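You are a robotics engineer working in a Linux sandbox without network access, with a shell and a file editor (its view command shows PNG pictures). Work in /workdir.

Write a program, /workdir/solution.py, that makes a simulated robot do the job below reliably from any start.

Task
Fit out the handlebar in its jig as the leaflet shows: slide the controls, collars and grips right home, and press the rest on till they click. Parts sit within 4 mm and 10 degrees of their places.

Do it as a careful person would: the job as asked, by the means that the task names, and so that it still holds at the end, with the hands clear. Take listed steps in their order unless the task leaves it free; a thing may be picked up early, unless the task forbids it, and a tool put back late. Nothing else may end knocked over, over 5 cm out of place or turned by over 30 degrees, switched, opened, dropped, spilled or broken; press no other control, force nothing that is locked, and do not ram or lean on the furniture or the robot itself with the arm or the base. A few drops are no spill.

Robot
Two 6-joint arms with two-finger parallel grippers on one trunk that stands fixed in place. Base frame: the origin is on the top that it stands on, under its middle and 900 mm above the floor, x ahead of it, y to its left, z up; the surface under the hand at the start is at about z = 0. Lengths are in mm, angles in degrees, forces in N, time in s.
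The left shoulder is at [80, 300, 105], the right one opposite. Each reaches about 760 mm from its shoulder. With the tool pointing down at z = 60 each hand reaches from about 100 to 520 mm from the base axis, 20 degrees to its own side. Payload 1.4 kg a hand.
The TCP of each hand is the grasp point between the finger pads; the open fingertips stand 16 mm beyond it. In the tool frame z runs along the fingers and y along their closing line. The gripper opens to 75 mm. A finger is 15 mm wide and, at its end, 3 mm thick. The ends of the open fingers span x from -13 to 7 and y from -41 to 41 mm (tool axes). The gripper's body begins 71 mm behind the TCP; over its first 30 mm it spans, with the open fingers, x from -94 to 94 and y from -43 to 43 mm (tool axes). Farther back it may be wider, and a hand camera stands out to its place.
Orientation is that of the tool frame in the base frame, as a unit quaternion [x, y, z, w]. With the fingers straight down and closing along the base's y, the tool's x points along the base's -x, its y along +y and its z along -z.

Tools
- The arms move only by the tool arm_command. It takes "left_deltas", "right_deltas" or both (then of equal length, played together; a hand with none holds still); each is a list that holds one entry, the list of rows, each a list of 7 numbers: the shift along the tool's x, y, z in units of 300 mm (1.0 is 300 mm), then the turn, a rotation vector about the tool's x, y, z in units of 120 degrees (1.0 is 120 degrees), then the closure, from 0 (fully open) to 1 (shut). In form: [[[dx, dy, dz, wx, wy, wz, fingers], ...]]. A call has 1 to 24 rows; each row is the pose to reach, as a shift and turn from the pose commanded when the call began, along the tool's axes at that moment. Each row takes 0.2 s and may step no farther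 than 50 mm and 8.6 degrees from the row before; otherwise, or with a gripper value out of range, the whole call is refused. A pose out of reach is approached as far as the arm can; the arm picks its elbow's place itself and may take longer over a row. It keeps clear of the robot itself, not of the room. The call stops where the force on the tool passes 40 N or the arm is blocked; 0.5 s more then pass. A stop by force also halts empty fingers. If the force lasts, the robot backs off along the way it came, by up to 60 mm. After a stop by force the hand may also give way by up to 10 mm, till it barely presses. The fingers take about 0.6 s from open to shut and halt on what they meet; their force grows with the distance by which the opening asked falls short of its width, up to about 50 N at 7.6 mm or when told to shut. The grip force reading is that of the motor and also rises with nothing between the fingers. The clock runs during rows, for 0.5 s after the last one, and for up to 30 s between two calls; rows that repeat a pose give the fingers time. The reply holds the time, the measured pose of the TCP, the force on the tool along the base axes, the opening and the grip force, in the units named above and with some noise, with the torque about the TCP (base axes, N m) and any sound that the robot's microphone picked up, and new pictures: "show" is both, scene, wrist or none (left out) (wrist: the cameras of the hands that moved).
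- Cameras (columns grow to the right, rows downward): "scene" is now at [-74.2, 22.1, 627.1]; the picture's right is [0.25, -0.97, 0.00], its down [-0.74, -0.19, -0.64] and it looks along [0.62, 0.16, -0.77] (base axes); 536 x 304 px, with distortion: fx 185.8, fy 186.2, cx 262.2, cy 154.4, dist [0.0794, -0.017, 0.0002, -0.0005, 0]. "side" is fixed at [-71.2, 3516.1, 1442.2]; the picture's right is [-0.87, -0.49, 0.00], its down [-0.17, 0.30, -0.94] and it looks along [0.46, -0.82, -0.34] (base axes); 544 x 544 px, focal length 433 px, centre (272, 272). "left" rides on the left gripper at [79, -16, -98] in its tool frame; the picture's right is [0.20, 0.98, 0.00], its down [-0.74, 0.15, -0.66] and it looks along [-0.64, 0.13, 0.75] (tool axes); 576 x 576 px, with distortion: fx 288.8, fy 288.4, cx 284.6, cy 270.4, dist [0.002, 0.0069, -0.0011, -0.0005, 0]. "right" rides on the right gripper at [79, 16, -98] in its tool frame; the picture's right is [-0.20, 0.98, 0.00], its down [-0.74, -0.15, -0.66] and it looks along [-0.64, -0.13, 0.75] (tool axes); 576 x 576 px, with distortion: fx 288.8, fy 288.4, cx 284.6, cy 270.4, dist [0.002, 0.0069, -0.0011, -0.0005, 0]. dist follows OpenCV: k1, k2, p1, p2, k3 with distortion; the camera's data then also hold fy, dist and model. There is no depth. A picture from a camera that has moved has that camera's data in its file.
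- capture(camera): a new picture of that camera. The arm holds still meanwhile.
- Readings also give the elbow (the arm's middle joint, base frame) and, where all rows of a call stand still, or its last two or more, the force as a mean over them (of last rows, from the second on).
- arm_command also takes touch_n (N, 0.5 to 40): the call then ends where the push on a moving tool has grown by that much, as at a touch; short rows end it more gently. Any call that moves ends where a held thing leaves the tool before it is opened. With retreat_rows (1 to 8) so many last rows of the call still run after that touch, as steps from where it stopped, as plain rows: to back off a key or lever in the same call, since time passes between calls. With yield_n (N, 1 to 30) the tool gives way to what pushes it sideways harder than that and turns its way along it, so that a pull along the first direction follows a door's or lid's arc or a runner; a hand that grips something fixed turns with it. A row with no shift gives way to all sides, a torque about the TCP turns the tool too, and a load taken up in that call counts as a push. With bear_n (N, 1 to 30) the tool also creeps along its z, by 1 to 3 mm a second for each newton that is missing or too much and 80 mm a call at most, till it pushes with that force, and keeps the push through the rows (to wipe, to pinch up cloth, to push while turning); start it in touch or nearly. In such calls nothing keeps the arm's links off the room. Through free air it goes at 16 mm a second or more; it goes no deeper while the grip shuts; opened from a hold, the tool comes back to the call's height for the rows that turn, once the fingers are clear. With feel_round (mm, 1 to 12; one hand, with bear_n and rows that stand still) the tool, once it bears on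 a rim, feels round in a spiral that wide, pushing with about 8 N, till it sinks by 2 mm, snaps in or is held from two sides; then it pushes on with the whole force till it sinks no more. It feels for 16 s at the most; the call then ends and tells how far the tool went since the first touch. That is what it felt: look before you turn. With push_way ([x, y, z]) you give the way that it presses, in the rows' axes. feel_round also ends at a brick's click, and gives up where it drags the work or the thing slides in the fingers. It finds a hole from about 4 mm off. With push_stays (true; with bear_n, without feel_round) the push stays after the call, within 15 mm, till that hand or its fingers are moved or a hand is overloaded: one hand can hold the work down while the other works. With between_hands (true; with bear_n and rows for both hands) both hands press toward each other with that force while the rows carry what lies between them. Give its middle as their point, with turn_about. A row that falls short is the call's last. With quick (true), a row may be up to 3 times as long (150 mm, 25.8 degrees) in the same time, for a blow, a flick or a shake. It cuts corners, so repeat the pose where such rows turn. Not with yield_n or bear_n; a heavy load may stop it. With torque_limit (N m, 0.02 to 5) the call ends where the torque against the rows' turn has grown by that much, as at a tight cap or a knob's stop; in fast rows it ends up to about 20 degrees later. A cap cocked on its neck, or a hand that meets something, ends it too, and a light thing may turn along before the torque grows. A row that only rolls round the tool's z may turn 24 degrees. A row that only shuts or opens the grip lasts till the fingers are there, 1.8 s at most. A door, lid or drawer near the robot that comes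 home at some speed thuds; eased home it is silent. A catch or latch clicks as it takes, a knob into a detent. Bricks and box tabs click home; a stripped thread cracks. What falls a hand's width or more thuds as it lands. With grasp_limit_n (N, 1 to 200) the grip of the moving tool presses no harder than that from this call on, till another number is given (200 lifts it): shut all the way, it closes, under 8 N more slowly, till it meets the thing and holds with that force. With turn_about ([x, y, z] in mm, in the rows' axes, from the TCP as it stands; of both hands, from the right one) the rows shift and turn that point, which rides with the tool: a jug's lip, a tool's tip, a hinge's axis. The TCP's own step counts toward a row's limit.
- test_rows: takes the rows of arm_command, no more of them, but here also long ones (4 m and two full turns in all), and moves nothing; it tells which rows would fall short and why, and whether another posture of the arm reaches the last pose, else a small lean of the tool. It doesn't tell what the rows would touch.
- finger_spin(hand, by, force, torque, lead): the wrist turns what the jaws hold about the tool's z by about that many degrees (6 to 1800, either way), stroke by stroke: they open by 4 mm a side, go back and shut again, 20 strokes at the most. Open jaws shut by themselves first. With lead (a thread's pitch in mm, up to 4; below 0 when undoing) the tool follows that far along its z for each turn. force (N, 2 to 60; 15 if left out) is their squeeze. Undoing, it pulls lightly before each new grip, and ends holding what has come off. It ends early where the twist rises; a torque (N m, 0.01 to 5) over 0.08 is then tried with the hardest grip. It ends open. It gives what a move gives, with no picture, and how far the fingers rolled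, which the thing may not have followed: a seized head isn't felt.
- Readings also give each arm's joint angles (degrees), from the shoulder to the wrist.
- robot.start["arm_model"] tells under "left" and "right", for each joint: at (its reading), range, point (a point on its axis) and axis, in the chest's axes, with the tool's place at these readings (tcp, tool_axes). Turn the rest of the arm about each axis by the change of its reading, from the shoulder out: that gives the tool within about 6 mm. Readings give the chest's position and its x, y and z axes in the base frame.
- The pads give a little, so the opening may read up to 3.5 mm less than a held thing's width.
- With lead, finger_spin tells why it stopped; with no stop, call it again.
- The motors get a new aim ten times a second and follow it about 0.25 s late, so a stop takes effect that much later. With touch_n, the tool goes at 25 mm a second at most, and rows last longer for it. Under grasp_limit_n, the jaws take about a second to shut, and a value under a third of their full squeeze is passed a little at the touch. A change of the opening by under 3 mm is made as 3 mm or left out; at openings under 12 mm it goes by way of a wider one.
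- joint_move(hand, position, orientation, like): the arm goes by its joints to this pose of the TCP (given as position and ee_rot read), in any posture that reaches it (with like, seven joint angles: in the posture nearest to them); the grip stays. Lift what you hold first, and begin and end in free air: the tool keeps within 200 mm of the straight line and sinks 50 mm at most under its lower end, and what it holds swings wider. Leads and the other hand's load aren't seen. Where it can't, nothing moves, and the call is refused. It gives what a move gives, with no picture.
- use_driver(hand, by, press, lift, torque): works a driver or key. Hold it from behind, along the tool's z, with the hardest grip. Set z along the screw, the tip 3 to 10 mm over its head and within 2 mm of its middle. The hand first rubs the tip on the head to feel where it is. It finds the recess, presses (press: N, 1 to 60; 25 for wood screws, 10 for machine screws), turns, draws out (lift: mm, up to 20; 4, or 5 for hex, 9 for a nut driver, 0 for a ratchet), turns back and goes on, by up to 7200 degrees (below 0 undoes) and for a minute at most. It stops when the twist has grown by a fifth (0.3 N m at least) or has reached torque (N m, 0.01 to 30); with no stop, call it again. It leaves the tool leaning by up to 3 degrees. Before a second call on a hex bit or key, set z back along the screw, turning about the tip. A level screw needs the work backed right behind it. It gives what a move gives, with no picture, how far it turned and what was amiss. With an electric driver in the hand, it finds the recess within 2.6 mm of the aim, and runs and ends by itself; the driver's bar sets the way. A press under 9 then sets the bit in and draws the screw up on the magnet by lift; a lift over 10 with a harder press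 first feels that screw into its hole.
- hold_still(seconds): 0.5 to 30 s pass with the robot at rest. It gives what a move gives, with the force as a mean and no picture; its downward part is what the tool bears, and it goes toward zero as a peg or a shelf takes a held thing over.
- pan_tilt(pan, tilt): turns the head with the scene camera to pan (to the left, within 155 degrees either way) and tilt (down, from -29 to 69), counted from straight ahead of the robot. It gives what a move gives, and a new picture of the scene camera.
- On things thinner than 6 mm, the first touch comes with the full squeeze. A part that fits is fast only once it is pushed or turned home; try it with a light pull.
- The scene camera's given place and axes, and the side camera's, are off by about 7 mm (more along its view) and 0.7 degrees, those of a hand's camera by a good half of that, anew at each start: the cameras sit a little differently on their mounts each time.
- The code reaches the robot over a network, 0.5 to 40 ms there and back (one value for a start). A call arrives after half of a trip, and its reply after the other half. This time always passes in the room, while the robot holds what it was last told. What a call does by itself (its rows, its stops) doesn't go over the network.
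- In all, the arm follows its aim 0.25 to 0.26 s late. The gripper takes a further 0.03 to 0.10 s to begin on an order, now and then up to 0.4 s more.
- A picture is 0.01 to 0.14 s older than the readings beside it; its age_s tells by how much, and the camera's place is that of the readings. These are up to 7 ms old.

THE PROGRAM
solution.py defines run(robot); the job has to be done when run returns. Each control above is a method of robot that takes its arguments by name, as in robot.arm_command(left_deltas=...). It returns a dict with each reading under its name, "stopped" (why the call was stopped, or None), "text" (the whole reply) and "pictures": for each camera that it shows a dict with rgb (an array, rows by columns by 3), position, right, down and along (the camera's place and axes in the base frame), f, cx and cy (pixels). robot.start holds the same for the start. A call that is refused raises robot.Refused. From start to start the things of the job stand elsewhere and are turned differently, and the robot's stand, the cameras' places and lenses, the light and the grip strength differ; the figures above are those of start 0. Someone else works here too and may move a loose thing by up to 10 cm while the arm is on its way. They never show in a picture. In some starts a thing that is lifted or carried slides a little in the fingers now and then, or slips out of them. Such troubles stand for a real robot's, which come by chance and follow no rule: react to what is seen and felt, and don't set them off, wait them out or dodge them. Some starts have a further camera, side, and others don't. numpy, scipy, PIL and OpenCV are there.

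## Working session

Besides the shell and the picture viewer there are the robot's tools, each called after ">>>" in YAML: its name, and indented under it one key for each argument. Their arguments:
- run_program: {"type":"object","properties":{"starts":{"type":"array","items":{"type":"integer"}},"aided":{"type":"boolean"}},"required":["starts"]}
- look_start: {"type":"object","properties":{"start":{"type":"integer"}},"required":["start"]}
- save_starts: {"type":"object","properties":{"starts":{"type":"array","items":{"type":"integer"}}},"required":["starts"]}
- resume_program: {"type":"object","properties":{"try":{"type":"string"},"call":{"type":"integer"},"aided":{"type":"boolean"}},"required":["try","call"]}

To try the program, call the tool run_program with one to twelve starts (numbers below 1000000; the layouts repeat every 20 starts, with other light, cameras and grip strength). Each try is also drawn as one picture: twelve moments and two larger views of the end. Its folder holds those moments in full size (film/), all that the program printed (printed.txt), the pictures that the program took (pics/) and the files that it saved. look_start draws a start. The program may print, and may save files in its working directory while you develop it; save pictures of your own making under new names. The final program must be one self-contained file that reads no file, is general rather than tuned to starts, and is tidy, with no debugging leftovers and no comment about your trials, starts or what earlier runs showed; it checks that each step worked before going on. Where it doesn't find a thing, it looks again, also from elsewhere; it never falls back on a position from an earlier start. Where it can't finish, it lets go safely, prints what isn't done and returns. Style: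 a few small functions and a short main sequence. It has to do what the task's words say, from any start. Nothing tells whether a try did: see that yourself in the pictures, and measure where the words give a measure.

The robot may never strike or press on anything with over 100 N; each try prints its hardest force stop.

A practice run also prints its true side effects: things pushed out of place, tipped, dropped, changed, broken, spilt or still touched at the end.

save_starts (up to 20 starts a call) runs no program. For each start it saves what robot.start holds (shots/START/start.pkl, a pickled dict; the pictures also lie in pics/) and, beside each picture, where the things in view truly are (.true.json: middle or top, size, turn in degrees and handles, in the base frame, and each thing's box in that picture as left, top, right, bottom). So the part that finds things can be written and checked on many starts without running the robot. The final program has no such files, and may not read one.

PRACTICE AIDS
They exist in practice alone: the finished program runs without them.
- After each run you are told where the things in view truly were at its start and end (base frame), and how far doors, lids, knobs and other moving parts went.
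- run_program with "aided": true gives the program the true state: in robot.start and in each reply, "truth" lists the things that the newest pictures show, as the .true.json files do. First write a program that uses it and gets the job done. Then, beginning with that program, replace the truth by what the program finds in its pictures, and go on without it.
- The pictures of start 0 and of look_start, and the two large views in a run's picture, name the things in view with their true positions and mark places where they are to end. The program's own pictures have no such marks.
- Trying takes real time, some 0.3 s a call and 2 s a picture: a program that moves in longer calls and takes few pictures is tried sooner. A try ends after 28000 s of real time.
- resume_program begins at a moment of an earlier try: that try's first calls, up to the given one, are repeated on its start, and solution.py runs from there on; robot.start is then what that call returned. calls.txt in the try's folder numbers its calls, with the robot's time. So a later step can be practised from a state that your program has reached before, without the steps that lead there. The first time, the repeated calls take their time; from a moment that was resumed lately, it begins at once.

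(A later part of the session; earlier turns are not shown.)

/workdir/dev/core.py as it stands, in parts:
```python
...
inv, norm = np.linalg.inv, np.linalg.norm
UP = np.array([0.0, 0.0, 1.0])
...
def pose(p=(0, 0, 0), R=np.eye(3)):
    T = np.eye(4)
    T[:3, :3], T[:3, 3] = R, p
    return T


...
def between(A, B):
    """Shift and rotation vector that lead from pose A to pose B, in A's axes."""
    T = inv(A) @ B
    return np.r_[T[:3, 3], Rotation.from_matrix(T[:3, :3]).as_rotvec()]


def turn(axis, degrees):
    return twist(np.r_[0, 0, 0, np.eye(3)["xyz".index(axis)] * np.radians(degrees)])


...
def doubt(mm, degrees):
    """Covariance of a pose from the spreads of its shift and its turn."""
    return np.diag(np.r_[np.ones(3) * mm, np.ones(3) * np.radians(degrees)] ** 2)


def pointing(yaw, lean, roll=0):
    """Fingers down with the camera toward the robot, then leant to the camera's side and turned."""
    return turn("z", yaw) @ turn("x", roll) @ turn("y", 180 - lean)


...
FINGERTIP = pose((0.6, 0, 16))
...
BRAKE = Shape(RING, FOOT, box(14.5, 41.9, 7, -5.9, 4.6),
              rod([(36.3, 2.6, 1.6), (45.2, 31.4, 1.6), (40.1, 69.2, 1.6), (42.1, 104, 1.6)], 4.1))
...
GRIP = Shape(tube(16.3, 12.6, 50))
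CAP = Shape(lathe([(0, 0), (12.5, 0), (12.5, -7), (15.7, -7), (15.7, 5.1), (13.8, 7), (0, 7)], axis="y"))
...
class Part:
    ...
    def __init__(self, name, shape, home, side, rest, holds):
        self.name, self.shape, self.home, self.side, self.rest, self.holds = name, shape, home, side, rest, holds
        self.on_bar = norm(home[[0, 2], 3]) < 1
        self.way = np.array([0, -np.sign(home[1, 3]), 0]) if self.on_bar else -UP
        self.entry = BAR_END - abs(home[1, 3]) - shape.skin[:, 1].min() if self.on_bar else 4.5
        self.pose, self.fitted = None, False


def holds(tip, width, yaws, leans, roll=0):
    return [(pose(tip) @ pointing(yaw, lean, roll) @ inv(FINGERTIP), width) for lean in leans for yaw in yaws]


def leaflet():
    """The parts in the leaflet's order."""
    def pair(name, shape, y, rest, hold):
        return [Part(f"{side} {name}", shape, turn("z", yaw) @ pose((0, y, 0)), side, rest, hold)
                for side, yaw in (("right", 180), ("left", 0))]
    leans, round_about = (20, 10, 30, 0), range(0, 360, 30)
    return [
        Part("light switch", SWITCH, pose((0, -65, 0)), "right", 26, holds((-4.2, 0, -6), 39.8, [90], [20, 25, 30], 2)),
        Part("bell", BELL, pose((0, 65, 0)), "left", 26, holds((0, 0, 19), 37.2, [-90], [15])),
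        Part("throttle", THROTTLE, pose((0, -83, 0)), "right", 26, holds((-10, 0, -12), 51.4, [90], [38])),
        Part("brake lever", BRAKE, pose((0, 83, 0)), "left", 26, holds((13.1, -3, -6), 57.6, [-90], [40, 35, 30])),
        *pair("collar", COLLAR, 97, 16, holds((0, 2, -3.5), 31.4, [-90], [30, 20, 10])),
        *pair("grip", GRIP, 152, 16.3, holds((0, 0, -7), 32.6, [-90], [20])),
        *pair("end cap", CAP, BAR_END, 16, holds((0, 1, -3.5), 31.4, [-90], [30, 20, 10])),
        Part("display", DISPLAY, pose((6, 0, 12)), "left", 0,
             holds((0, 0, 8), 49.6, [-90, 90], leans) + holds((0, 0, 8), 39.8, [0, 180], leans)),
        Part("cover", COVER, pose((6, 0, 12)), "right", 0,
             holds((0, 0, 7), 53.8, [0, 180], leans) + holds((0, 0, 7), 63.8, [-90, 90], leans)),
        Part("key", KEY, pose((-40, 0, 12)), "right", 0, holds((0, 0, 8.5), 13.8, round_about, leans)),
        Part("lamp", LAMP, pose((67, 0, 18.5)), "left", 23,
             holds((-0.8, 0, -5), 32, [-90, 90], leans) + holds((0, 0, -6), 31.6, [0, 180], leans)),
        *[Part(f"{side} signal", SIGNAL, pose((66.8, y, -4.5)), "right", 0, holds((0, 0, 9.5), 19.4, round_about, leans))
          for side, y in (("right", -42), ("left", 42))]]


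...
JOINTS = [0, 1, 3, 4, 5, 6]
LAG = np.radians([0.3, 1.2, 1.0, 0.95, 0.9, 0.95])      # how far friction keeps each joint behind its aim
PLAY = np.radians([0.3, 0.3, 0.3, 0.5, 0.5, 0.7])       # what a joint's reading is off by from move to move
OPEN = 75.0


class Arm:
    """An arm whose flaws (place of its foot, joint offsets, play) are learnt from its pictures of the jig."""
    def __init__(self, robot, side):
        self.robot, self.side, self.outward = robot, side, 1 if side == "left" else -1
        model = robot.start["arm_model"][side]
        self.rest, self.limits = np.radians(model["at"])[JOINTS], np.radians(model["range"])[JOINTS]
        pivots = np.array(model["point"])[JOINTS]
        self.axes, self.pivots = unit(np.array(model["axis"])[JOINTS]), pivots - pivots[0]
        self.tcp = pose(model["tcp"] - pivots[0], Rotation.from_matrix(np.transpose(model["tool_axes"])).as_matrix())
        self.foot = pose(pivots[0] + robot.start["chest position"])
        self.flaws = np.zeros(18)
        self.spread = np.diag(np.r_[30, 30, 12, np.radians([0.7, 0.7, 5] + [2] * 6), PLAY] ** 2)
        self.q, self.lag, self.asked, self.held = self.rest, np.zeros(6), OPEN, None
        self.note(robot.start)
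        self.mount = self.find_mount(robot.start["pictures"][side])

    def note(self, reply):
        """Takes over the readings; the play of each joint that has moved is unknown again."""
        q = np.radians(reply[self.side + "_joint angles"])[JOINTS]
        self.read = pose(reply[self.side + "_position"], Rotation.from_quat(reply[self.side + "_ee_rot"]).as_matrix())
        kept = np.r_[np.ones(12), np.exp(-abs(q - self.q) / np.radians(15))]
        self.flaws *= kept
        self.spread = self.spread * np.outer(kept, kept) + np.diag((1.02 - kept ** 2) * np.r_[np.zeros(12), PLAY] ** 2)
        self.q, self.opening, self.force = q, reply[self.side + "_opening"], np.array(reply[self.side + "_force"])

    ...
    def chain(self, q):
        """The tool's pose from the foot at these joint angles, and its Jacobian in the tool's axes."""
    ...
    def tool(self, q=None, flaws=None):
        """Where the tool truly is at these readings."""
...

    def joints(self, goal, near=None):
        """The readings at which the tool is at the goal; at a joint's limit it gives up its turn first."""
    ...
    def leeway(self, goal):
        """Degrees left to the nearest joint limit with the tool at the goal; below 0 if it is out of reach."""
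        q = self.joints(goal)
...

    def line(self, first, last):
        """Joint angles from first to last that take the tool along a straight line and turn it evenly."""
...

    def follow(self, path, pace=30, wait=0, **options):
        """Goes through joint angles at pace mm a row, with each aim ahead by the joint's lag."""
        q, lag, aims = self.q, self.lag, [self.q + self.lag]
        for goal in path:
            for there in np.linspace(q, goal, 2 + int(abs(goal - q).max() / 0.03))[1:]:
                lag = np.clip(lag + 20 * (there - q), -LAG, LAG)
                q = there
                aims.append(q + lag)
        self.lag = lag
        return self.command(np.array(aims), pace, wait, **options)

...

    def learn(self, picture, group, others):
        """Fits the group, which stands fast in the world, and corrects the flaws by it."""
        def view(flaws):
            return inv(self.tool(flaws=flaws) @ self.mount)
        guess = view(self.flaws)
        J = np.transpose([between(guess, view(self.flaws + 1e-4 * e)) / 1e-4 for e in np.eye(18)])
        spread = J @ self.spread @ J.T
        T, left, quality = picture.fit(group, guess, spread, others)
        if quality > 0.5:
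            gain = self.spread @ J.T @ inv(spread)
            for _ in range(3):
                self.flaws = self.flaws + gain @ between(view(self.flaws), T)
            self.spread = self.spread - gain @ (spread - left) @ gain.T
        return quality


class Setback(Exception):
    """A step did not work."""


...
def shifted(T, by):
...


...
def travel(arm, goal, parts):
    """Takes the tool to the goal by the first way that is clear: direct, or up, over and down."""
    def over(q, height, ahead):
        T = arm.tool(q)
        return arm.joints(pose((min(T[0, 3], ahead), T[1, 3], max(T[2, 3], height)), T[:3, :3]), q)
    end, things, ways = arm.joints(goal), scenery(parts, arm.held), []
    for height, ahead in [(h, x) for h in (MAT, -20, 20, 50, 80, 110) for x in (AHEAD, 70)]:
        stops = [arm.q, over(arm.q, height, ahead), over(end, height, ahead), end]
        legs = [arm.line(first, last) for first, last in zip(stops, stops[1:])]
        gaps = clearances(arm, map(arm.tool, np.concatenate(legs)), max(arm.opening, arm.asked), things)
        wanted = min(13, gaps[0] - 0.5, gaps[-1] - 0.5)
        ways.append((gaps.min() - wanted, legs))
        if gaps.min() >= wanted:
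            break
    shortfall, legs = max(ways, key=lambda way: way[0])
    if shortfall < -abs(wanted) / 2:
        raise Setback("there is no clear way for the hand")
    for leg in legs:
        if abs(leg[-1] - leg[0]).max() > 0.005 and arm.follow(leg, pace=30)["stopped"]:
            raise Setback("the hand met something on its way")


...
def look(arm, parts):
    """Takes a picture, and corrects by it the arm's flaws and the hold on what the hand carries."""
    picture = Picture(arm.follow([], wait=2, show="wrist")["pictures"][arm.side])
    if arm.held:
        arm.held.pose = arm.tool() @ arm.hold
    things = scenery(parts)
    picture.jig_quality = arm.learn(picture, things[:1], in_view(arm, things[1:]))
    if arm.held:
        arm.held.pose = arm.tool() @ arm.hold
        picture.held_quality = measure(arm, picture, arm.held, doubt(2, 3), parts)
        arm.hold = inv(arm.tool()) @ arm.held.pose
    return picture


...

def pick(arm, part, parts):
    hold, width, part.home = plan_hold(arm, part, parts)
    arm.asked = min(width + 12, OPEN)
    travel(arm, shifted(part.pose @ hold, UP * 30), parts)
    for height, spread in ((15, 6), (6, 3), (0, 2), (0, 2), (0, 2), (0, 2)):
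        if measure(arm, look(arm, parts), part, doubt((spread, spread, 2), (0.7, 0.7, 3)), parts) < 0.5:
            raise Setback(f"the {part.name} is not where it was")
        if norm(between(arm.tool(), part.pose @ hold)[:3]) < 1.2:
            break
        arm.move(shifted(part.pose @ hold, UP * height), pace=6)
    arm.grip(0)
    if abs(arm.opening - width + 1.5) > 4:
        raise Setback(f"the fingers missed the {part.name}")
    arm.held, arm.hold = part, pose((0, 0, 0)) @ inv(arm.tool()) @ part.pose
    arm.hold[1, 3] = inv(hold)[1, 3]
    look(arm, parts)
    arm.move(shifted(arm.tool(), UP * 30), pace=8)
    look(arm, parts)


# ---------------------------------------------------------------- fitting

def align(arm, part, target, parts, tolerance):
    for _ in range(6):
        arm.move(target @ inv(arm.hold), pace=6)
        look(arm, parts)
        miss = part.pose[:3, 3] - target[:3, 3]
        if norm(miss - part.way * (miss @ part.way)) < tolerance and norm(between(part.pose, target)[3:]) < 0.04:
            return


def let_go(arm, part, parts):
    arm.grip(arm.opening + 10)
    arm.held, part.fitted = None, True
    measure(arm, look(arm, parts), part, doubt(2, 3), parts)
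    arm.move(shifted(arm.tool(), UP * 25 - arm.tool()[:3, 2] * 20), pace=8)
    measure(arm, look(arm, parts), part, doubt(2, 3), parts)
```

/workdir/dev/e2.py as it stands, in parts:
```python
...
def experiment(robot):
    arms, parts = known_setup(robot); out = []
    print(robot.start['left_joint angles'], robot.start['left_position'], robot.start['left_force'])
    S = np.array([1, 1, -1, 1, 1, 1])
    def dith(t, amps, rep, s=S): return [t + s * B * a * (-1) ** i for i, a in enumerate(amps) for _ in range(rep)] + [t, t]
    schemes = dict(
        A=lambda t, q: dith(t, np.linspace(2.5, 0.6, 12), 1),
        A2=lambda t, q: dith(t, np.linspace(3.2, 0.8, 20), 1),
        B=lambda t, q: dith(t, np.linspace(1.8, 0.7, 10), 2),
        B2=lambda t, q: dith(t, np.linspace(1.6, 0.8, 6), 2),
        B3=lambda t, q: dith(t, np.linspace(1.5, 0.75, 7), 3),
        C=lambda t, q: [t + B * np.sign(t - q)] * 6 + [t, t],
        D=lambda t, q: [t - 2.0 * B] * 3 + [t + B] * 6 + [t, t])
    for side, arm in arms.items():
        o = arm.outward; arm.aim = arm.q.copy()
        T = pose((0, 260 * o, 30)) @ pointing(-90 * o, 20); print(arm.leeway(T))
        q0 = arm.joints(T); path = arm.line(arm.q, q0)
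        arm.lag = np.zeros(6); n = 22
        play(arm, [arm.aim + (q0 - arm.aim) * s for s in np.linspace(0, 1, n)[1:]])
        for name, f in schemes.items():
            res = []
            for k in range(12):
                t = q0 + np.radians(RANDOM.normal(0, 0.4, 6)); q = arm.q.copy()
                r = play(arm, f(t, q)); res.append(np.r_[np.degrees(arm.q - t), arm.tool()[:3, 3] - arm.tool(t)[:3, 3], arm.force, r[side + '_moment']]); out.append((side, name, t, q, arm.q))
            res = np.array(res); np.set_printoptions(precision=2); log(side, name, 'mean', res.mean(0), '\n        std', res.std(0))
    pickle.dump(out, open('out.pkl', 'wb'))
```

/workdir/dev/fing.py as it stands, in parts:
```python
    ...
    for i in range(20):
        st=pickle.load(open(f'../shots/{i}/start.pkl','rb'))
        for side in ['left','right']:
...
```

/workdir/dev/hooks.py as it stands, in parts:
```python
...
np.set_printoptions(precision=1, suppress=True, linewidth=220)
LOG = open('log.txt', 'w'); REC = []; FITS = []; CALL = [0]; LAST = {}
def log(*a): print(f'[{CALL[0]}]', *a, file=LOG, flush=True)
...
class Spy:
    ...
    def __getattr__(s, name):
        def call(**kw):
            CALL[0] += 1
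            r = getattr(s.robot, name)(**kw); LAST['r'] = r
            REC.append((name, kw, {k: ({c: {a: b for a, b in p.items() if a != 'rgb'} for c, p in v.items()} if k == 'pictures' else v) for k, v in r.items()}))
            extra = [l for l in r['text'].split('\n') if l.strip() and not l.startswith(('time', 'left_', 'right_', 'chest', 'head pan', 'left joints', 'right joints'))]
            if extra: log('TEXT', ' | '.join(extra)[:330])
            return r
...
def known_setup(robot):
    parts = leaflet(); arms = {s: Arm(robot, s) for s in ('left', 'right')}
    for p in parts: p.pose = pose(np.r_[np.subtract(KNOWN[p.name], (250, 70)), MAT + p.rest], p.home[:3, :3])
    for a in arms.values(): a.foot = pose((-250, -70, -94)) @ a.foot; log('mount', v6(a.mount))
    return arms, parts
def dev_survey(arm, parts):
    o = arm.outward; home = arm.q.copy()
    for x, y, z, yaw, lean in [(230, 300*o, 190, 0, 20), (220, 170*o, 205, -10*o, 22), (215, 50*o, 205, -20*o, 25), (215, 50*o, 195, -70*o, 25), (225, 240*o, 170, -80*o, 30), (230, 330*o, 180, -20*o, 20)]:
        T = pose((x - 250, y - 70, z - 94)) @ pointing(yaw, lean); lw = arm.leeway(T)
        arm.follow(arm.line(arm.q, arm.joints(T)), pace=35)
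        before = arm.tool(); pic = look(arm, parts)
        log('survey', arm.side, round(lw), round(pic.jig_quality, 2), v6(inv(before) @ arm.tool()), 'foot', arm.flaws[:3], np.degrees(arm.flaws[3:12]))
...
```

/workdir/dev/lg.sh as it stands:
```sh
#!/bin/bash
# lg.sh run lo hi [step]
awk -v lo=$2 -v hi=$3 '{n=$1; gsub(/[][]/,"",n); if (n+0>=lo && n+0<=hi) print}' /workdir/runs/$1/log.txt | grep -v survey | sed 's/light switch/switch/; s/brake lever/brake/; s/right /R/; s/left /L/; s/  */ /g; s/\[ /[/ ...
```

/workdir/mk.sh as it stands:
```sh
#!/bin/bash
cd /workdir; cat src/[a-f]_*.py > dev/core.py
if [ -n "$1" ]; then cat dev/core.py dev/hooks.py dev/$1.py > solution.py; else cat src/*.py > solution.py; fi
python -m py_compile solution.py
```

```bash
cd /workdir && python - <<'EOF'
import re
s=open('src/d_arm.py').read()
s=s.replace('''LAG = np.radians([0.3, 1.2, 1.0, 0.95, 0.9, 0.95])      # how far friction keeps each joint behind its aim
PLAY = np.radians([0.3, 0.3, 0.3, 0.5, 0.5, 0.7])       # what a joint's reading is off by from move to move
OPEN = 75.0
''','''STIFFNESS = np.repeat([80e3, 10e3], 3)                   # of the joints, in N mm a radian
LAG = np.radians([0.25, 0.6, 0.9, 0.85, 0.8, 0.85])      # how far friction keeps each joint behind its aim
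PLAY = np.radians([0.3, 0.3, 0.3, 0.5, 0.5, 0.7])        # what a joint's reading is off by from move to move
OPEN = 75.0
''')
s=s.replace('''        self.q, self.lag, self.asked, self.held = self.rest, np.zeros(6), OPEN, None
''','''        self.q, self.aim, self.lag, self.sag = self.rest, self.rest, np.zeros(6), np.zeros(6)
        self.asked, self.held, self.hold = OPEN, None, np.eye(4)
''')
s=s.replace("np.exp(-abs(q - self.q) / np.radians(15))","np.exp(-abs(q - self.q) / np.radians(6))")
a=s.index('    def follow(self'); b=s.index('    def learn(self')
s=s[:a]+'''    def load(self, q, force):
        """How far the aims must lie beyond the joints for the held part, or the fingertips, to push with this force."""
        force = force @ self.tool(q)[:3, :3]
        point = (self.hold if self.held else FINGERTIP)[:3, 3]
        return self.chain(q)[1].T @ np.r_[force, np.cross(point, force)] / STIFFNESS

    def course(self, path, pace, force=np.zeros(3), shake=0.0):
        """Aims, one for each row, that lead through the joint angles of the path at pace mm a row.

        Each lies ahead by what friction and the push take. A fading shake at the end frees the joints of friction.
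        """
        q, aims = self.q, [self.aim]
        for goal in path:
            load = self.sag + self.load(goal, force)
            for there in np.linspace(q, goal, 2 + int(abs(goal - q).max() / 0.03))[1:]:
                self.lag, q = np.clip(self.lag + 20 * (there - q), -LAG, LAG), there
                aims.append(q + load + self.lag)
        poses = [self.chain(aim)[0] for aim in aims]
        steps = np.array([between(A, B) for A, B in zip(poses, poses[1:])])
        cost = np.maximum(norm(steps[:, :3], axis=1) / pace, norm(steps[:, 3:], axis=1) / 0.12)
        cost = np.cumsum(np.r_[0, cost + 1e-6])
        marks = np.linspace(0, cost[-1], 2 + int(cost[-1]))[1:]
        aims = list(np.transpose([np.interp(marks, cost, column) for column in np.transpose(aims)]))
        if shake:
            swings = np.linspace(shake, 0.75, 8) * np.tile([1, -1], 4)
            aims += [q + load + swing * LAG * [1, 1, -1, 1, 1, 1] for swing in swings.repeat(2)] + [q + load]
            self.lag = np.zeros(6)
        return np.clip(aims, *self.limits.T)

    def rows(self, aims):
        start, scale = self.chain(self.aim)[0], np.repeat([300, np.radians(120)], 3)
        return [[*map(float, between(start, self.chain(aim)[0]) / scale), 1 - self.asked / OPEN] for aim in aims]

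    def follow(self, path, pace, shake=0.0, wait=3):
        """Moves through free air, and learns from where the joints come to rest how far they hang."""
        if play({self: self.course(path, pace, shake=shake)}, wait)["stopped"]:
            raise Setback("the hand met something on its way")
        miss = self.aim - self.q - self.lag - self.sag
        chance = np.clip(miss / 2, -0.003, 0.003)
        self.sag, self.lag = self.sag + miss - chance, np.clip(self.lag + chance, -LAG, LAG)

    def way_to(self, goal):
        return self.line(self.q, self.joints(goal, self.q))

    def move(self, goal, pace=8, shake=0.0):
        self.follow(self.way_to(goal), pace, shake)

    def grip(self, opening, **options):
        self.asked = float(np.clip(opening, 0, OPEN))
        play({self: [self.aim]}, wait=2, **options)

'''+s[b:]
s=s.replace('''class Setback(Exception):''','''def play(courses, wait=0, **options):
    """Takes one arm or both through their aims and then waits so many rows. Returns the last reply."""
    count = max(map(len, courses.values())) + wait
    for first in range(0, count, 16):
        aims = {arm: [course[min(i, len(course) - 1)] for i in range(first, min(first + 16, count))]
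                for arm, course in courses.items()}
        rows = {arm.side + "_deltas": [arm.rows(aims[arm])] for arm in courses}
        reply = next(iter(courses)).robot.arm_command(**rows, **options)
        for arm in courses:
            arm.note(reply)
            arm.aim = arm.q if reply["stopped"] else aims[arm][-1]
        if reply["stopped"]:
            break
    return reply


class Setback(Exception):''')
open('src/d_arm.py','w').write(s)

s=open('src/f_job.py').read()
s=s.replace('''        if abs(leg[-1] - leg[0]).max() > 0.005 and arm.follow(leg, pace=30)["stopped"]:
            raise Setback("the hand met something on its way")
''','''        if abs(leg[-1] - leg[0]).max() > 0.005:
            arm.follow(leg, pace=30)
''')
s=s.replace('''arm.follow([], wait=2, show="wrist")''','''play({arm: [arm.aim]}, wait=1, show="wrist")''')
a=s.index('def pick(')
s=s[:a]+'''def pick(arm, part, parts):
    hold, width, part.home = plan_hold(arm, part, parts)
    arm.asked = min(width + 12, OPEN)
    travel(arm, shifted(part.pose @ hold, UP * 30), parts)
    for height, spread in ((14, 6), (0, 3), (0, 2), (0, 2), (0, 2)):
        if measure(arm, look(arm, parts), part, doubt((spread, spread, 1), (0.7, 2 if part.shape is BRAKE else 0.7, 3)), parts) < 0.45:
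            raise Setback(f"the {part.name} is not where it was")
        if norm(between(arm.tool(), part.pose @ hold)[:3]) < 1.3:
            break
        arm.move(shifted(part.pose @ hold, UP * height), pace=6)
    arm.grip(0, grasp_limit_n=part.squeeze)
    if abs(arm.opening - width + 1.5) > 4:
        raise Setback(f"the fingers missed the {part.name}")
    arm.held, arm.hold = part, inv(arm.tool()) @ part.pose
    arm.hold[1, 3] = inv(hold)[1, 3]
    look(arm, parts)
    arm.move(shifted(arm.tool(), UP * 30))
    look(arm, parts)


# ---------------------------------------------------------------- fitting

def before_home(part, distance):
    return shifted(part.home, -part.way * distance)


def shortfall(part):
    """How far the part still has to go along its way."""
    return (part.home[:3, 3] - part.pose[:3, 3]) @ part.way


def align(arm, part, target, parts, tolerance):
    for attempt in range(5):
        arm.move(target @ inv(arm.hold), pace=6)
        look(arm, parts)
        miss = part.pose[:3, 3] - target[:3, 3]
        if norm(np.cross(miss, part.way)) < tolerance and norm(between(part.pose, target)[3:]) < 0.03:
            return


def push(targets, force, parts, pace=6, shake=1.6):
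    """Takes each arm's part to its target, pushing along its way with this force."""
    reply = play({arm: arm.course(arm.way_to(target @ inv(arm.hold)), pace, arm.held.way * force, shake)
                  for arm, target in targets.items()}, wait=3)
    for arm in targets:
        look(arm, parts)
    return reply


def let_go(arm, part, parts):
    play({arm: arm.course([arm.q], 6, shake=1.3)}, wait=1)
    arm.grip(arm.opening + 10)
    arm.held, part.fitted = None, True
    measure(arm, look(arm, parts), part, doubt(2, 3), parts)
    arm.move(shifted(arm.tool(), UP * 25 - arm.tool()[:3, 2] * 20))
    measure(arm, look(arm, parts), part, doubt(2, 3), parts)


def park(arm, parts):
    travel(arm, pose((-20, 350 * arm.outward - 70, 70)) @ pointing(-20 * arm.outward, 20), parts)
'''
open('src/f_job.py','w').write(s)
s=open('src/b_things.py').read()
s=s.replace("        self.pose, self.fitted = None, False","        self.squeeze = 9 if shape is GRIP else 200\n        self.pose, self.fitted = None, False")
s=s.replace("holds((13.1, -3, -6), 57.6, [-90], [40, 35, 30])","holds((13.1, -1, -4), 57.6, [-90], [38, 34])")
open('src/b_things.py','w').write(s)
s=open('dev/hooks.py').read()
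s=s.replace("arm.follow(arm.line(arm.q, arm.joints(T)), pace=35)","arm.follow(arm.line(arm.q, arm.joints(T)), pace=35)")
s=s.replace("            REC.append((name, kw,","            r['aims'] = {k: (a.aim.copy(), a.sag.copy()) for k, a in ARMS.items()}\n            REC.append((name, kw,")
s=s.replace("LAST = {}","LAST = {}; ARMS = {}")
s=s.replace("    for p in parts: p.pose","    ARMS.update(arms)\n    for p in parts: p.pose")
s=s.replace("    for a in arms.values(): a.foot","    for p in parts:\n        if p.shape is BRAKE: p.pose = p.pose @ turn('y', 7)\n    for a in arms.values(): a.foot")
s=s.replace("""def dev_survey(arm, parts):
    o = arm.outward; home = arm.q.copy()
    for x, y, z, yaw, lean in [(230, 300*o, 190, 0, 20), (220, 170*o, 205, -10*o, 22), (215, 50*o, 205, -20*o, 25), (215, 50*o, 195, -70*o, 25), (225, 240*o, 170, -80*o, 30), (230, 330*o, 180, -20*o, 20)]:""","""def dev_survey(arm, parts):
    o = arm.outward; home = arm.q.copy()
    for x, y, z, yaw, lean in [(230, 300*o, 190, 0, 20), (220, 170*o, 205, -10*o, 22), (215, 50*o, 205, -20*o, 25), (215, 50*o, 195, -70*o, 25), (225, 240*o, 170, -80*o, 30), (230, 350*o, 170, -20*o, 20)]:""")
s+='''
def which(robot):
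    import glob
    return STARTS.get(tuple(robot.start['left_position']))
'''
import pickle
st={tuple(pickle.load(open(f'shots/{i}/start.pkl','rb'))['left_position']):i for i in range(20)}
s+=f"STARTS = {st}\n"
open('dev/hooks.py','w').write(s)
print(len(st))
EOF
cat > dev/e3.py <<'EOF'
def thread(arm, part, parts):
    travel(arm, before_home(part, part.entry + 15) @ inv(arm.hold), parts); look(arm, parts)
    for k, off in enumerate([(0, 0), (0, 0), (0, 1.5), (0, -1.5), (1.5, 0), (-1.5, 0)]):
        off = np.array([off[0], 0, off[1]])
        align(arm, part, shifted(before_home(part, part.entry + 5), off), parts, 0.8)
        log('push on', off); push({arm: shifted(before_home(part, part.entry - 4), off)}, 2.5, parts)
        if shortfall(part) < part.entry - 4.5: return
    raise Setback('does not go on')
def slide(arm, part, parts):
    force = 2
    for k in range(14):
        s = shortfall(part); step = 14 if s > part.entry - 12 else 45
        log('slide', force); push({arm: before_home(part, max(s - step, 0))}, force, parts, shake=1.5 if s - step < 0 or force > 2 else 0)
        if shortfall(part) < 1.0 and force >= 6: return
        if s - shortfall(part) < step / 2: force += 2
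        if force > 10: break
    log('NOT HOME')
def press(arm, part, parts):
    travel(arm, before_home(part, part.entry + 18) @ inv(arm.hold), parts); look(arm, parts)
    for k, off in enumerate([(0, 0), (0, 0), (0, 1), (0, -1), (1, 0), (-1, 0)]):
        off = np.array([off[0], off[1], 0])
        align(arm, part, shifted(before_home(part, part.entry + 4), off), parts, 0.6)
        log('set down', off); push({arm: shifted(before_home(part, part.entry - 2), off)}, 3, parts, pace=3, shake=0)
        log('shake'); push({arm: shifted(before_home(part, part.entry - 2), off)}, 3, parts, pace=3, shake=1.8)
        if shortfall(part) < part.entry - 1.5 or k in (1, 5): 
            for force in (8, 14, 20, 27):
                log('press', force); r = push({arm: before_home(part, 0)}, force, parts, shake=0)
                if 'click' in r['text']: return
    log('NO CLICK')
def experiment(robot):
    arms, parts = known_setup(robot); n = which(robot); log('start', n)
    for arm in arms.values(): dev_survey(arm, parts)
    todo = parts[10:] if n in (2, 3) else parts[:10]
    for i, part in enumerate(todo):
        arm = arms[part.side]
        try:
            pick(arm, part, parts)
            if not part.on_bar: press(arm, part, parts)
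            elif part.shape is CAP:
                travel(arm, before_home(part, 24) @ inv(arm.hold), parts); look(arm, parts)
                align(arm, part, before_home(part, 12), parts, 0.8)
                push({arm: before_home(part, 2)}, 2.5, parts)
                if part.side == 'right': continue
                for force in (6, 10, 14, 18, 22, 26, 30):
                    log('squeeze', force); push({a: before_home(a.held, 0) for a in arms.values()}, force, parts, shake=0)
                push({a: before_home(a.held, 0) for a in arms.values()}, 0, parts, shake=0)
                let_go(arms['right'], todo[i - 1], parts)
            else: thread(arm, part, parts); slide(arm, part, parts)
            let_go(arm, part, parts)
        except Setback as e:
            log('SETBACK', e); print(part.name, e)
            arm.grip(OPEN); arm.held = None; arm.move(shifted(arm.tool(), UP * 40))
        if i + 1 == len(todo) or todo[i + 1].side != part.side: park(arm, parts)
EOF
cat > dev/sim.py <<'EOF'
# offline kinematic stand-in: perfect arm, no pictures; checks planning only.  usage: sim.py exp [start]
import pickle,time,sys,os
os.chdir('/tmp')
exec(open('/workdir/dev/core.py').read()); exec(open('/workdir/dev/hooks.py').read()); exec(open(f'/workdir/dev/{sys.argv[1]}.py').read())
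class R: start=pickle.load(open('/workdir/shots/%s/start.pkl'%(sys.argv[2] if len(sys.argv)>2 else 0),'rb')); Refused=Exception
_course=Arm.course
def course(s,path,pace,force=np.zeros(3),shake=0):
    c=_course(s,path,pace,force,shake); s.next=np.array(path[-1]); P=[s.chain(a)[0] for a in [s.aim,*c]]
    st=np.array([between(A,B) for A,B in zip(P,P[1:])]); assert norm(st[:,:3],axis=1).max()<50 and norm(st[:,3:],axis=1).max()<0.15,st
    m=np.degrees(np.minimum(c-s.limits[:,0],s.limits[:,1]-c).min(0))
    if m.min()<0.1: print('   AT LIMIT',m,force)
    if pace==30: print('   leg',s.side,s.tool(s.next)[:3,3],round(s.leeway(s.tool(s.next))))
    return c
Arm.course=course
def play(courses,wait=0,**o):
    for a,c in courses.items(): a.aim=c[-1]; a.q=getattr(a,'next',a.q); a.opening=a.asked or a.width-1.5
    LAST['r']={}; return dict(stopped=None,text='click')
class Pc: jig_quality=1; held_quality=1
def look(arm,parts):
    if arm.held: arm.held.pose=arm.tool()@arm.hold
    return Pc
def measure(*a): return 1
_plan=plan_hold
def plan_hold(arm,part,parts):
    h,w,home=_plan(arm,part,parts); print(part.name,'lean',round(np.degrees(np.arccos(-h[2,2]))),'yaw',round(np.degrees(np.arctan2(-h[0,1],h[1,1]))),w); arm.width=w; return h,w,home
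dev_survey=lambda arm,parts: arm.follow([arm.joints(pose((-20,350*arm.outward-70,76))@pointing(-20*arm.outward,20))],35)
experiment(R)
EOF
./mk.sh e3; time python dev/sim.py e3 0 | grep -v leg; python dev/sim.py e3 2 | grep -v leg
```

```text
20
light switch lean 20 yaw 90 39.8
light switch does not go on
bell lean 15 yaw -90 37.2
bell does not go on
throttle lean 38 yaw 90 51.4
throttle does not go on
brake lever lean 34 yaw -90 57.6
brake lever does not go on
right collar lean 30 yaw -90 31.4
right collar does not go on
left collar lean 30 yaw -90 31.4
left collar does not go on
right grip lean 20 yaw -90 32.6
right grip does not go on
left grip lean 20 yaw -90 32.6
left grip does not go on
right end cap lean 30 yaw -90 31.4
left end cap lean 10 yaw -90 31.4
display lean 30 yaw -90 49.6
cover lean 20 yaw 0 53.8
key lean 20 yaw 30 13.8
lamp lean 10 yaw -90 32
right signal lean 20 yaw 0 19.4
left signal lean 20 yaw 90 19.4
real	0m5.138s
user	0m5.449s
sys	0m0.112s
```

```bash
cd /workdir && sed -i 's/before_home(part, part.entry - 4), off)}, 2.5/before_home(part, part.entry - 6), off)}, 2/; s/part.entry - 4.5: return/part.entry - 4: return/' dev/e3.py && ./mk.sh e3 && python dev/sim.py e3 0 | grep -v leg
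```

```text
light switch lean 20 yaw 90 39.8
bell lean 15 yaw -90 37.2
throttle lean 38 yaw 90 51.4
brake lever lean 34 yaw -90 57.6
right collar lean 30 yaw -90 31.4
left collar lean 30 yaw -90 31.4
right grip lean 20 yaw -90 32.6
left grip lean 20 yaw -90 32.6
right end cap lean 30 yaw -90 31.4
left end cap lean 10 yaw -90 31.4
```

>>> run_program:
  starts: [0,1,2,3]
  aided: true

```text
start 0: the program ran to its end; ended at 61 s after 32 calls; force stops 0; side effects: handlebar base is still touched; picture: runs/010_start0/film.png
truly, at the start (base frame, mm): brass bell middle [374.0, 212.0, 42.0], turned -90.0 degrees; hand brake lever middle [309.0, 340.0, 33.0], turned -90.0 degrees; light switch middle [381.0, 102.0, 35.0], turned -90.0 degrees; thumb throttle middle [310.0, -200.0, 33.0], turned -90.0 degrees; grip collar middle [240.0, 308.0, 28.0], turned 162.0 degrees; ribbed grip middle [382.0, 358.0, 28.0], turned 180.0 degrees; grip collar middle [240.0, -204.0, 28.0], turned -5.0 degrees; ribbed grip middle [382.0, -254.0, 28.0], turned -180.0 degrees; bar end cap middle [240.0, 356.0, 28.0], turned 174.0 degrees; bar end cap middle [240.0, -252.0, 28.0], turned 174.0 degrees; speed display middle [378.0, 158.0, 19.0], turned -90.0 degrees; display cover middle [308.0, -276.0, 21.0], turned -90.0 degrees; power key middle [360.0, -174.0, 20.0], turned -90.0 degrees; front lamp middle [379.0, 267.0, 32.0], turned -90.0 degrees; turn signal middle [336.0, -142.0, 24.0], turned -90.0 degrees; turn signal middle [388.0, -142.0, 24.0], turned -90.0 degrees
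truly, at the end (base frame, mm): brass bell middle [374.0, 212.0, 42.0], turned -90.0 degrees; hand brake lever middle [309.0, 340.0, 33.0], turned -90.0 degrees; light switch middle [382.0, 102.0, 35.0], turned -90.0 degrees; thumb throttle middle [310.0, -200.0, 33.0], turned -90.0 degrees; grip collar middle [240.0, 308.0, 28.0], turned 168.0 degrees; ribbed grip middle [382.0, 358.0, 28.0], turned 180.0 degrees; grip collar middle [240.0, -204.0, 28.0], turned -6.0 degrees; bar end cap middle [240.0, 356.0, 28.0], turned 174.0 degrees; bar end cap middle [240.0, -252.0, 28.0], turned 174.0 degrees; speed display middle [378.0, 158.0, 19.0], turned -90.0 degrees; display cover middle [308.0, -276.0, 21.0], turned -90.0 degrees; front lamp middle [379.0, 267.0, 32.0], turned -90.0 degrees; turn signal middle [336.0, -142.0, 24.0], turned -90.0 degrees; turn signal middle [388.0, -142.0, 24.0], turned -90.0 degrees; handlebar leaflet middle [482.0, 30.0, 149.0], turned -90.0 degrees; handlebar kit board middle [304.0, 52.0, 31.0], turned -90.0 degrees
light switch the hand met something on its way
call last):
  File "solution.py", line 752, in run
    try: experiment(Spy(robot))
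         ~~~~~~~~~~^^^^^^^^^^^^
  File "solution.py", line 811, in experiment
    arm.grip(OPEN); arm.held = None; arm.move(shifted(arm.tool(), UP * 40))
                                     ~~~~~~~~^^^^^^^^^^^^^^^^^^^^^^^^^^^^^^
  File "solution.py", line 483, in move
    self.follow(self.way_to(goal), pace, shake)
    ~~~~~~~~~~~^^^^^^^^^^^^^^^^^^^^^^^^^^^^^^^^
  File "solution.py", line 474, in follow
    raise Setback("the hand met something on its way")
<run_path>.Setback: the hand met something on its way

start 1: the program ran to its end; ended at 945 s after 514 calls; force stops 0; side effects: none; picture: runs/010_start1/film.png
truly, at the start (base frame, mm): brass bell middle [374.0, 212.0, 42.0], turned -90.0 degrees; hand brake lever middle [309.0, 340.0, 33.0], turned -90.0 degrees; light switch middle [381.0, 102.0, 35.0], turned -90.0 degrees; thumb throttle middle [310.0, -200.0, 33.0], turned -90.0 degrees; grip collar middle [240.0, 308.0, 28.0], turned 162.0 degrees; ribbed grip middle [382.0, 358.0, 28.0], turned 180.0 degrees; grip collar middle [240.0, -204.0, 28.0], turned -5.0 degrees; ribbed grip middle [382.0, -254.0, 28.0], turned -180.0 degrees; bar end cap middle [240.0, 356.0, 28.0], turned 174.0 degrees; bar end cap middle [240.0, -252.0, 28.0], turned 174.0 degrees; speed display middle [378.0, 158.0, 19.0], turned -90.0 degrees; display cover middle [308.0, -276.0, 21.0], turned -90.0 degrees; power key middle [360.0, -174.0, 20.0], turned -90.0 degrees; front lamp middle [379.0, 267.0, 32.0], turned -90.0 degrees; turn signal middle [336.0, -142.0, 24.0], turned -90.0 degrees; turn signal middle [388.0, -142.0, 24.0], turned -90.0 degrees
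truly, at the end (base frame, mm): brass bell middle [246.0, 136.0, 98.0], turned -90.0 degrees; hand brake lever middle [266.0, 201.0, 87.0], turned -90.0 degrees; light switch middle [246.0, 6.0, 90.0], turned -90.0 degrees; thumb throttle middle [240.0, -12.0, 89.0], turned -90.0 degrees; grip collar middle [249.0, 168.0, 93.0], turned 1.0 degrees; ribbed grip middle [249.0, 222.0, 93.0], turned 179.0 degrees; grip collar middle [250.0, -27.0, 93.0], turned 0.0 degrees; ribbed grip middle [251.0, -82.0, 93.0], turned 0.0 degrees; bar end cap middle [248.0, 280.0, 94.0], turned 179.0 degrees; bar end cap middle [251.0, -139.0, 94.0], turned -179.0 degrees; speed display middle [378.0, 159.0, 19.0], turned -90.0 degrees; display cover middle [308.0, -275.0, 21.0], turned -90.0 degrees; power key middle [360.0, -173.0, 20.0], turned -90.0 degrees; front lamp middle [378.0, 268.0, 32.0], turned -90.0 degrees; turn signal middle [336.0, -141.0, 24.0], turned -90.0 degrees; turn signal middle [388.0, -141.0, 24.0], turned -90.0 degrees
truly, parts that move: wheel hub bearing slides from 0 (shut) to 7 (open) mm: 0 at the start, 0 to 0 on the way, 0 at the end

start 2: the program ran to its end; ended at 990 s after 575 calls; force stops 0; side effects: none; picture: runs/010_start2/film.png
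truly, at the start (base frame, mm): brass bell middle [374.0, 212.0, 42.0], turned -90.0 degrees; hand brake lever middle [309.0, 340.0, 33.0], turned -90.0 degrees; light switch middle [381.0, 102.0, 35.0], turned -90.0 degrees; thumb throttle middle [310.0, -200.0, 33.0], turned -90.0 degrees; grip collar middle [240.0, 308.0, 28.0], turned 162.0 degrees; ribbed grip middle [382.0, 358.0, 28.0], turned 180.0 degrees; grip collar middle [240.0, -204.0, 28.0], turned -5.0 degrees; ribbed grip middle [382.0, -254.0, 28.0], turned -180.0 degrees; bar end cap middle [240.0, 356.0, 28.0], turned 174.0 degrees; bar end cap middle [240.0, -252.0, 28.0], turned 174.0 degrees; speed display middle [378.0, 158.0, 19.0], turned -90.0 degrees; display cover middle [308.0, -276.0, 21.0], turned -90.0 degrees; power key middle [360.0, -174.0, 20.0], turned -90.0 degrees; front lamp middle [379.0, 267.0, 32.0], turned -90.0 degrees; turn signal middle [336.0, -142.0, 24.0], turned -90.0 degrees; turn signal middle [388.0, -142.0, 24.0], turned -90.0 degrees
truly, at the end (base frame, mm): brass bell middle [374.0, 212.0, 42.0], turned -90.0 degrees; hand brake lever middle [309.0, 339.0, 35.0], turned -89.0 degrees; light switch middle [375.0, 103.0, 35.0], turned -91.0 degrees; thumb throttle middle [310.0, -200.0, 33.0], turned -90.0 degrees; grip collar middle [240.0, 308.0, 28.0], turned 170.0 degrees; ribbed grip middle [382.0, 358.0, 28.0], turned 180.0 degrees; grip collar middle [240.0, -204.0, 28.0], turned 0.0 degrees; ribbed grip middle [382.0, -257.0, 28.0], turned -180.0 degrees; bar end cap middle [240.0, 356.0, 28.0], turned 174.0 degrees; bar end cap middle [240.0, -252.0, 28.0], turned 2.0 degrees; speed display middle [378.0, 158.0, 19.0], turned -90.0 degrees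; display cover middle [251.0, 62.0, 119.0], turned -95.0 degrees; power key middle [360.0, -174.0, 20.0], turned -90.0 degrees; front lamp middle [350.0, 80.0, 29.0], turned 88.0 degrees; turn signal middle [317.0, 28.0, 102.0], turned -16.0 degrees; turn signal middle [308.0, 91.0, 100.0], turned -22.0 degrees
display the display is not where it was
key the key is not where it was

start 3: the program ran to its end; ended at 993 s after 565 calls; force stops 0; side effects: none; picture: runs/010_start3/film.png
truly, at the start (base frame, mm): brass bell middle [374.0, 212.0, 42.0], turned -90.0 degrees; hand brake lever middle [309.0, 340.0, 33.0], turned -90.0 degrees; light switch middle [381.0, 102.0, 35.0], turned -90.0 degrees; thumb throttle middle [310.0, -200.0, 33.0], turned -90.0 degrees; grip collar middle [240.0, 308.0, 28.0], turned 162.0 degrees; ribbed grip middle [382.0, 358.0, 28.0], turned 180.0 degrees; ribbed grip middle [382.0, -254.0, 28.0], turned -180.0 degrees; bar end cap middle [240.0, 356.0, 28.0], turned 174.0 degrees; speed display middle [378.0, 158.0, 19.0], turned -90.0 degrees; display cover middle [308.0, -276.0, 21.0], turned -90.0 degrees; power key middle [360.0, -174.0, 20.0], turned -90.0 degrees; front lamp middle [379.0, 267.0, 32.0], turned -90.0 degrees; turn signal middle [336.0, -142.0, 24.0], turned -90.0 degrees; turn signal middle [388.0, -142.0, 24.0], turned -90.0 degrees; crimp press sliding table middle [540.0, -360.0, 38.0], slid to 120.0 (shut 0.0, open 120.0); wheel hub middle [320.0, -470.0, 19.0], turned 0.0 degrees
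truly, at the end (base frame, mm): hand brake lever middle [309.0, 339.0, 35.0], turned -89.0 degrees; light switch middle [381.0, 102.0, 35.0], turned -90.0 degrees; thumb throttle middle [310.0, -200.0, 33.0], turned -90.0 degrees; ribbed grip middle [382.0, 358.0, 29.0], turned 180.0 degrees; grip collar middle [240.0, -204.0, 28.0], turned 0.0 degrees; ribbed grip middle [382.0, -275.0, 29.0], turned -2.0 degrees; bar end cap middle [240.0, -252.0, 28.0], turned 0.0 degrees; speed display middle [255.0, 70.0, 114.0], turned -90.0 degrees; display cover middle [251.0, 66.0, 119.0], turned -89.0 degrees; power key middle [360.0, -174.0, 20.0], turned -90.0 degrees; front lamp middle [317.0, 70.0, 110.0], turned -92.0 degrees; turn signal middle [336.0, -143.0, 24.0], turned -64.0 degrees; turn signal middle [307.0, 96.0, 101.0], turned -73.0 degrees; wheel hub bearing middle [320.0, -470.0, 41.0], slid to 0.0 (shut 0.0, open 7.0); wheel hub middle [320.0, -470.0, 19.0], turned 0.0 degrees; wheel hub bearing middle [260.0, -560.0, 41.0], slid to 0.0 (shut 0.0, open 7.0)
truly, parts that move: crimp press sliding table slides from 0 (shut) to 120 (open) mm: 120 at the start, 120 to 120 on the way, 120 at the end; wheel hub bearing slides from 0 (shut) to 7 (open) mm: 0 at the start, 0 to 0 on the way, 0 at the end; programmer start button slides from 0 (shut) to 3 (open) mm: -0 at the start, -0 to -0 on the way, -0 at the end; service bench left top drawer slides from 0 (shut) to 368 (open) mm: 0 at the start, 0 to 0 on the way, 0 at the end; pack charger mode dial turns from 0 (shut) to 120 (open) degrees: 0 at the start, 0 to 0 on the way, 0 at the end; pack charger start button slides from 0 (shut) to 3 (open) mm: -0 at the start, -0 to -0 on the way, -0 at the end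; programmer speed limit dial turns from 0 (shut) to 120 (open) degrees: 0 at the start, 0 to 0 on the way, 0 at the end
key the key is not where it was
right signal the right signal is not where it was
```

```bash
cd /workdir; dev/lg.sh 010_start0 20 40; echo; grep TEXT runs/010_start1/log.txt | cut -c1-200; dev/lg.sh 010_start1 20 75
```

```text
[27] switch jq 0.66 q 0.65 rel [134.9 94.9 -56.4 0.1 0. 0. ] tcp [-28.3 -96.1 57.4] f [-5. -16.5 10. ] op 52.4 d [1.3 2.1 1.1] -90 t 0
[29] TEXT stops so far: 1 | stopped in row 9 (Rhand): the arm was blocked (hand on something outside); the commanded pose is now the measured one
[29] SETBACK the hand met something on its way
[30] TEXT stops so far: 1
[31] TEXT stops so far: 1
[32] TEXT stops so far: 2 | stopped in row 10 (Rhand): the arm was blocked (hand on something outside); the commanded pose is now the measured one
[32] Traceback (most recent call last):
[32] cpu 2.3139724950000002

[485] TEXT heard: snap
[493] TEXT heard: snap
[496] TEXT stops so far: 1 | stopped in row 6 (left hand): the arm was blocked (hand on something outside); the commanded pose is now the measured one
[497] TEXT stops so far: 1
[498] TEXT stops so far: 1
[499] TEXT stops so far: 1
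[500] TEXT stops so far: 1
[501] TEXT stops so far: 1
[502] TEXT stops so far: 1
[503] TEXT stops so far: 1
[504] TEXT stops so far: 1
[505] TEXT stops so far: 1
[506] TEXT stops so far: 1
[507] TEXT stops so far: 1
[508] TEXT stops so far: 1
[509] TEXT stops so far: 1
[510] TEXT stops so far: 1
[511] TEXT stops so far: 1
[512] TEXT stops so far: 1
[513] TEXT stops so far: 1
[514] TEXT stops so far: 1
[27] switch jq 0.55 q 0.72 rel [136.2 91.2 -55.6 -0.2 -0.1 -0.3] tcp [-11.3 -9. 36.7] f [-2.2 -3.2 -1.8] op 52.1 d [-1. 5.8 0.3] -90 t 0
[29] switch jq 0.58 q 0.59 rel [136.4 92.7 -55.5 0. -0. 0.6] tcp [1.5 -2.4 15.7] f [4. 3.9 1.2] op 52.1 d [-0.2 4.3 0.2] -90 t 0
[31] switch jq 0.78 q 0.58 rel [134.2 92.3 -56.7 0.1 -0. 1. ] tcp [-3. -5.7 4.5] f [4.8 4.7 0.8] op 52.1 d [2. 4.7 1.4] -90 t 0
[33] switch jq 0.76 q 0.56 rel [134.2 93. -56.6 0.2 -0.1 1.8] tcp [-3.9 -6.6 6.4] f [3.7 4.1 0. ] op 52.1 d [2. 4. 1.3] -90 t 0
[35] switch jq 0.65 q 0.57 rel [134.1 94.5 -56.5 0.2 -0. 1.8] tcp [-3.8 -7.3 8.3] f [-1.3 -1.9 -2.3] op 52.1 d [2.2 2.5 1.2] -90 t 0
[37] switch jq 0.61 q 0.56 rel [134.5 94.8 -56.1 0.6 0.1 2.1] tcp [-4.2 -7.2 8.3] f [-0.7 -1.2 -0.2] op 40.3 d [1.8 2.2 0.8] -89 t 0
[39] switch jq 0.62 q 0.58 rel [136.8 94.7 -18.9 0.1 0. 1.6] tcp [-4.2 -7. 8.2] f [-3.5 -2.3 -1.8] op 40.3 d [-0.5 3.3 0.6] -89 t 0
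[43] switch jq 0.66 q 0.61 rel [1.6 -165.4 3.2 0.5 0.6 0.1] tcp [-4.3 -7.2 8.3] f [0.7 0.3 2.2] op 40.3 d [2.6 1.4 -0.6] -91 t 1
[45] switch jq 0.71 q 0.63 rel [0.8 -158.6 0.3 -0. 0. -0.1] tcp [-4.3 -7.2 8.3] f [2.1 0.6 0.1] op 40.3 d [2.4 1.6 -0.7] -91 t 1
[47] switch jq 0.72 q 0.64 rel [-0.2 -159. -1.2 0.1 -0.1 0.1] tcp [-4.4 -7.2 8.3] f [2.8 0.9 1. ] op 40.3 d [2.4 2. -0.1] -91 t 1
[49] switch jq 0.69 q 0.57 rel [-1.6 -160.3 -0.7 -0.3 0. -0.4] tcp [-4.3 -7.2 8.3] f [-2. -1. -2.5] op 40.3 d [2.8 1.3 -0.6] -91 t 1
[51] switch jq 0.69 q 0.63 rel [-0.4 -160.2 -1. -0.6 0.6 0.5] tcp [-4.4 -7.2 8.2] f [-2.3 -0.1 -1.6] op 40.3 d [2.6 2.2 -0.4] -91 t 1
[53] switch jq 0.67 q 0.60 rel [0.6 -158. -0.3 0.4 -0.1 -0.1] tcp [-4.4 -7.2 8.3] f [2.6 1.8 0.8] op 40.3 d [2.6 2. -0. ] -91 t 2
[53] push on [0 0 0]
[56] switch jq 0.71 q 0.59 rel [-0.3 -140.9 1. 0.9 0. 0.8] tcp [-4.4 -7.4 8.3] f [-0.2 0.3 -0.1] op 40.3 d [1.5 1.9 -0.3] -90 t 2
[56] slide 2
[58] switch jq 0.72 q 0.68 rel [-0.5 -92. 0.9 1.8 -0.5 0.5] tcp [-4.2 -6.8 8.1] f [-2.6 -3.1 -2.1] op 40.3 d [0.8 2. 0.9] -91 t 3
[58] slide 2
[60] switch jq 0.75 q 0.63 rel [-0.1 -38.6 0.6 2.4 -0.8 -0.6] tcp [-4.1 -6.8 8.1] f [-1.1 -3.3 -2.7] op 40.3 d [0.4 0.6 1.3] -91 t 2
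[60] slide 2
[63] switch jq 0.78 q 0.67 rel [-0.2 -0.8 1. 1.1 -0.8 -0.3] tcp [-4.2 -7.1 8.3] f [-0.9 -1.8 -1.6] op 40.3 d [-0.6 1.8 0.9] -90 t 0
[63] slide 2
[66] switch jq 0.76 q 0.67 rel [-0.2 -0.8 0.6 0.2 -0. -0.3] tcp [-4.1 -7.1 8.4] f [-0.4 -2.4 -0.5] op 40.3 d [-0.6 0.8 1.1] -90 t 2
[66] slide 4
[69] switch jq 0.77 q 0.64 rel [-0.2 -1.1 0.8 0.2 -0.1 0. ] tcp [-4.1 -6.9 8.3] f [0.1 -4.4 1. ] op 40.3 d [-0.6 1.1 0.9] -90 t 2
[69] slide 6
[72] switch jq 0.79 q 0.63 rel [-0.2 -0.8 0.7 -0.2 0.3 0. ] tcp [-4.3 -7.2 8.4] f [-0.2 -5.7 0.1] op 40.3 d [-0.6 0.8 0.9] -90 t 2
```

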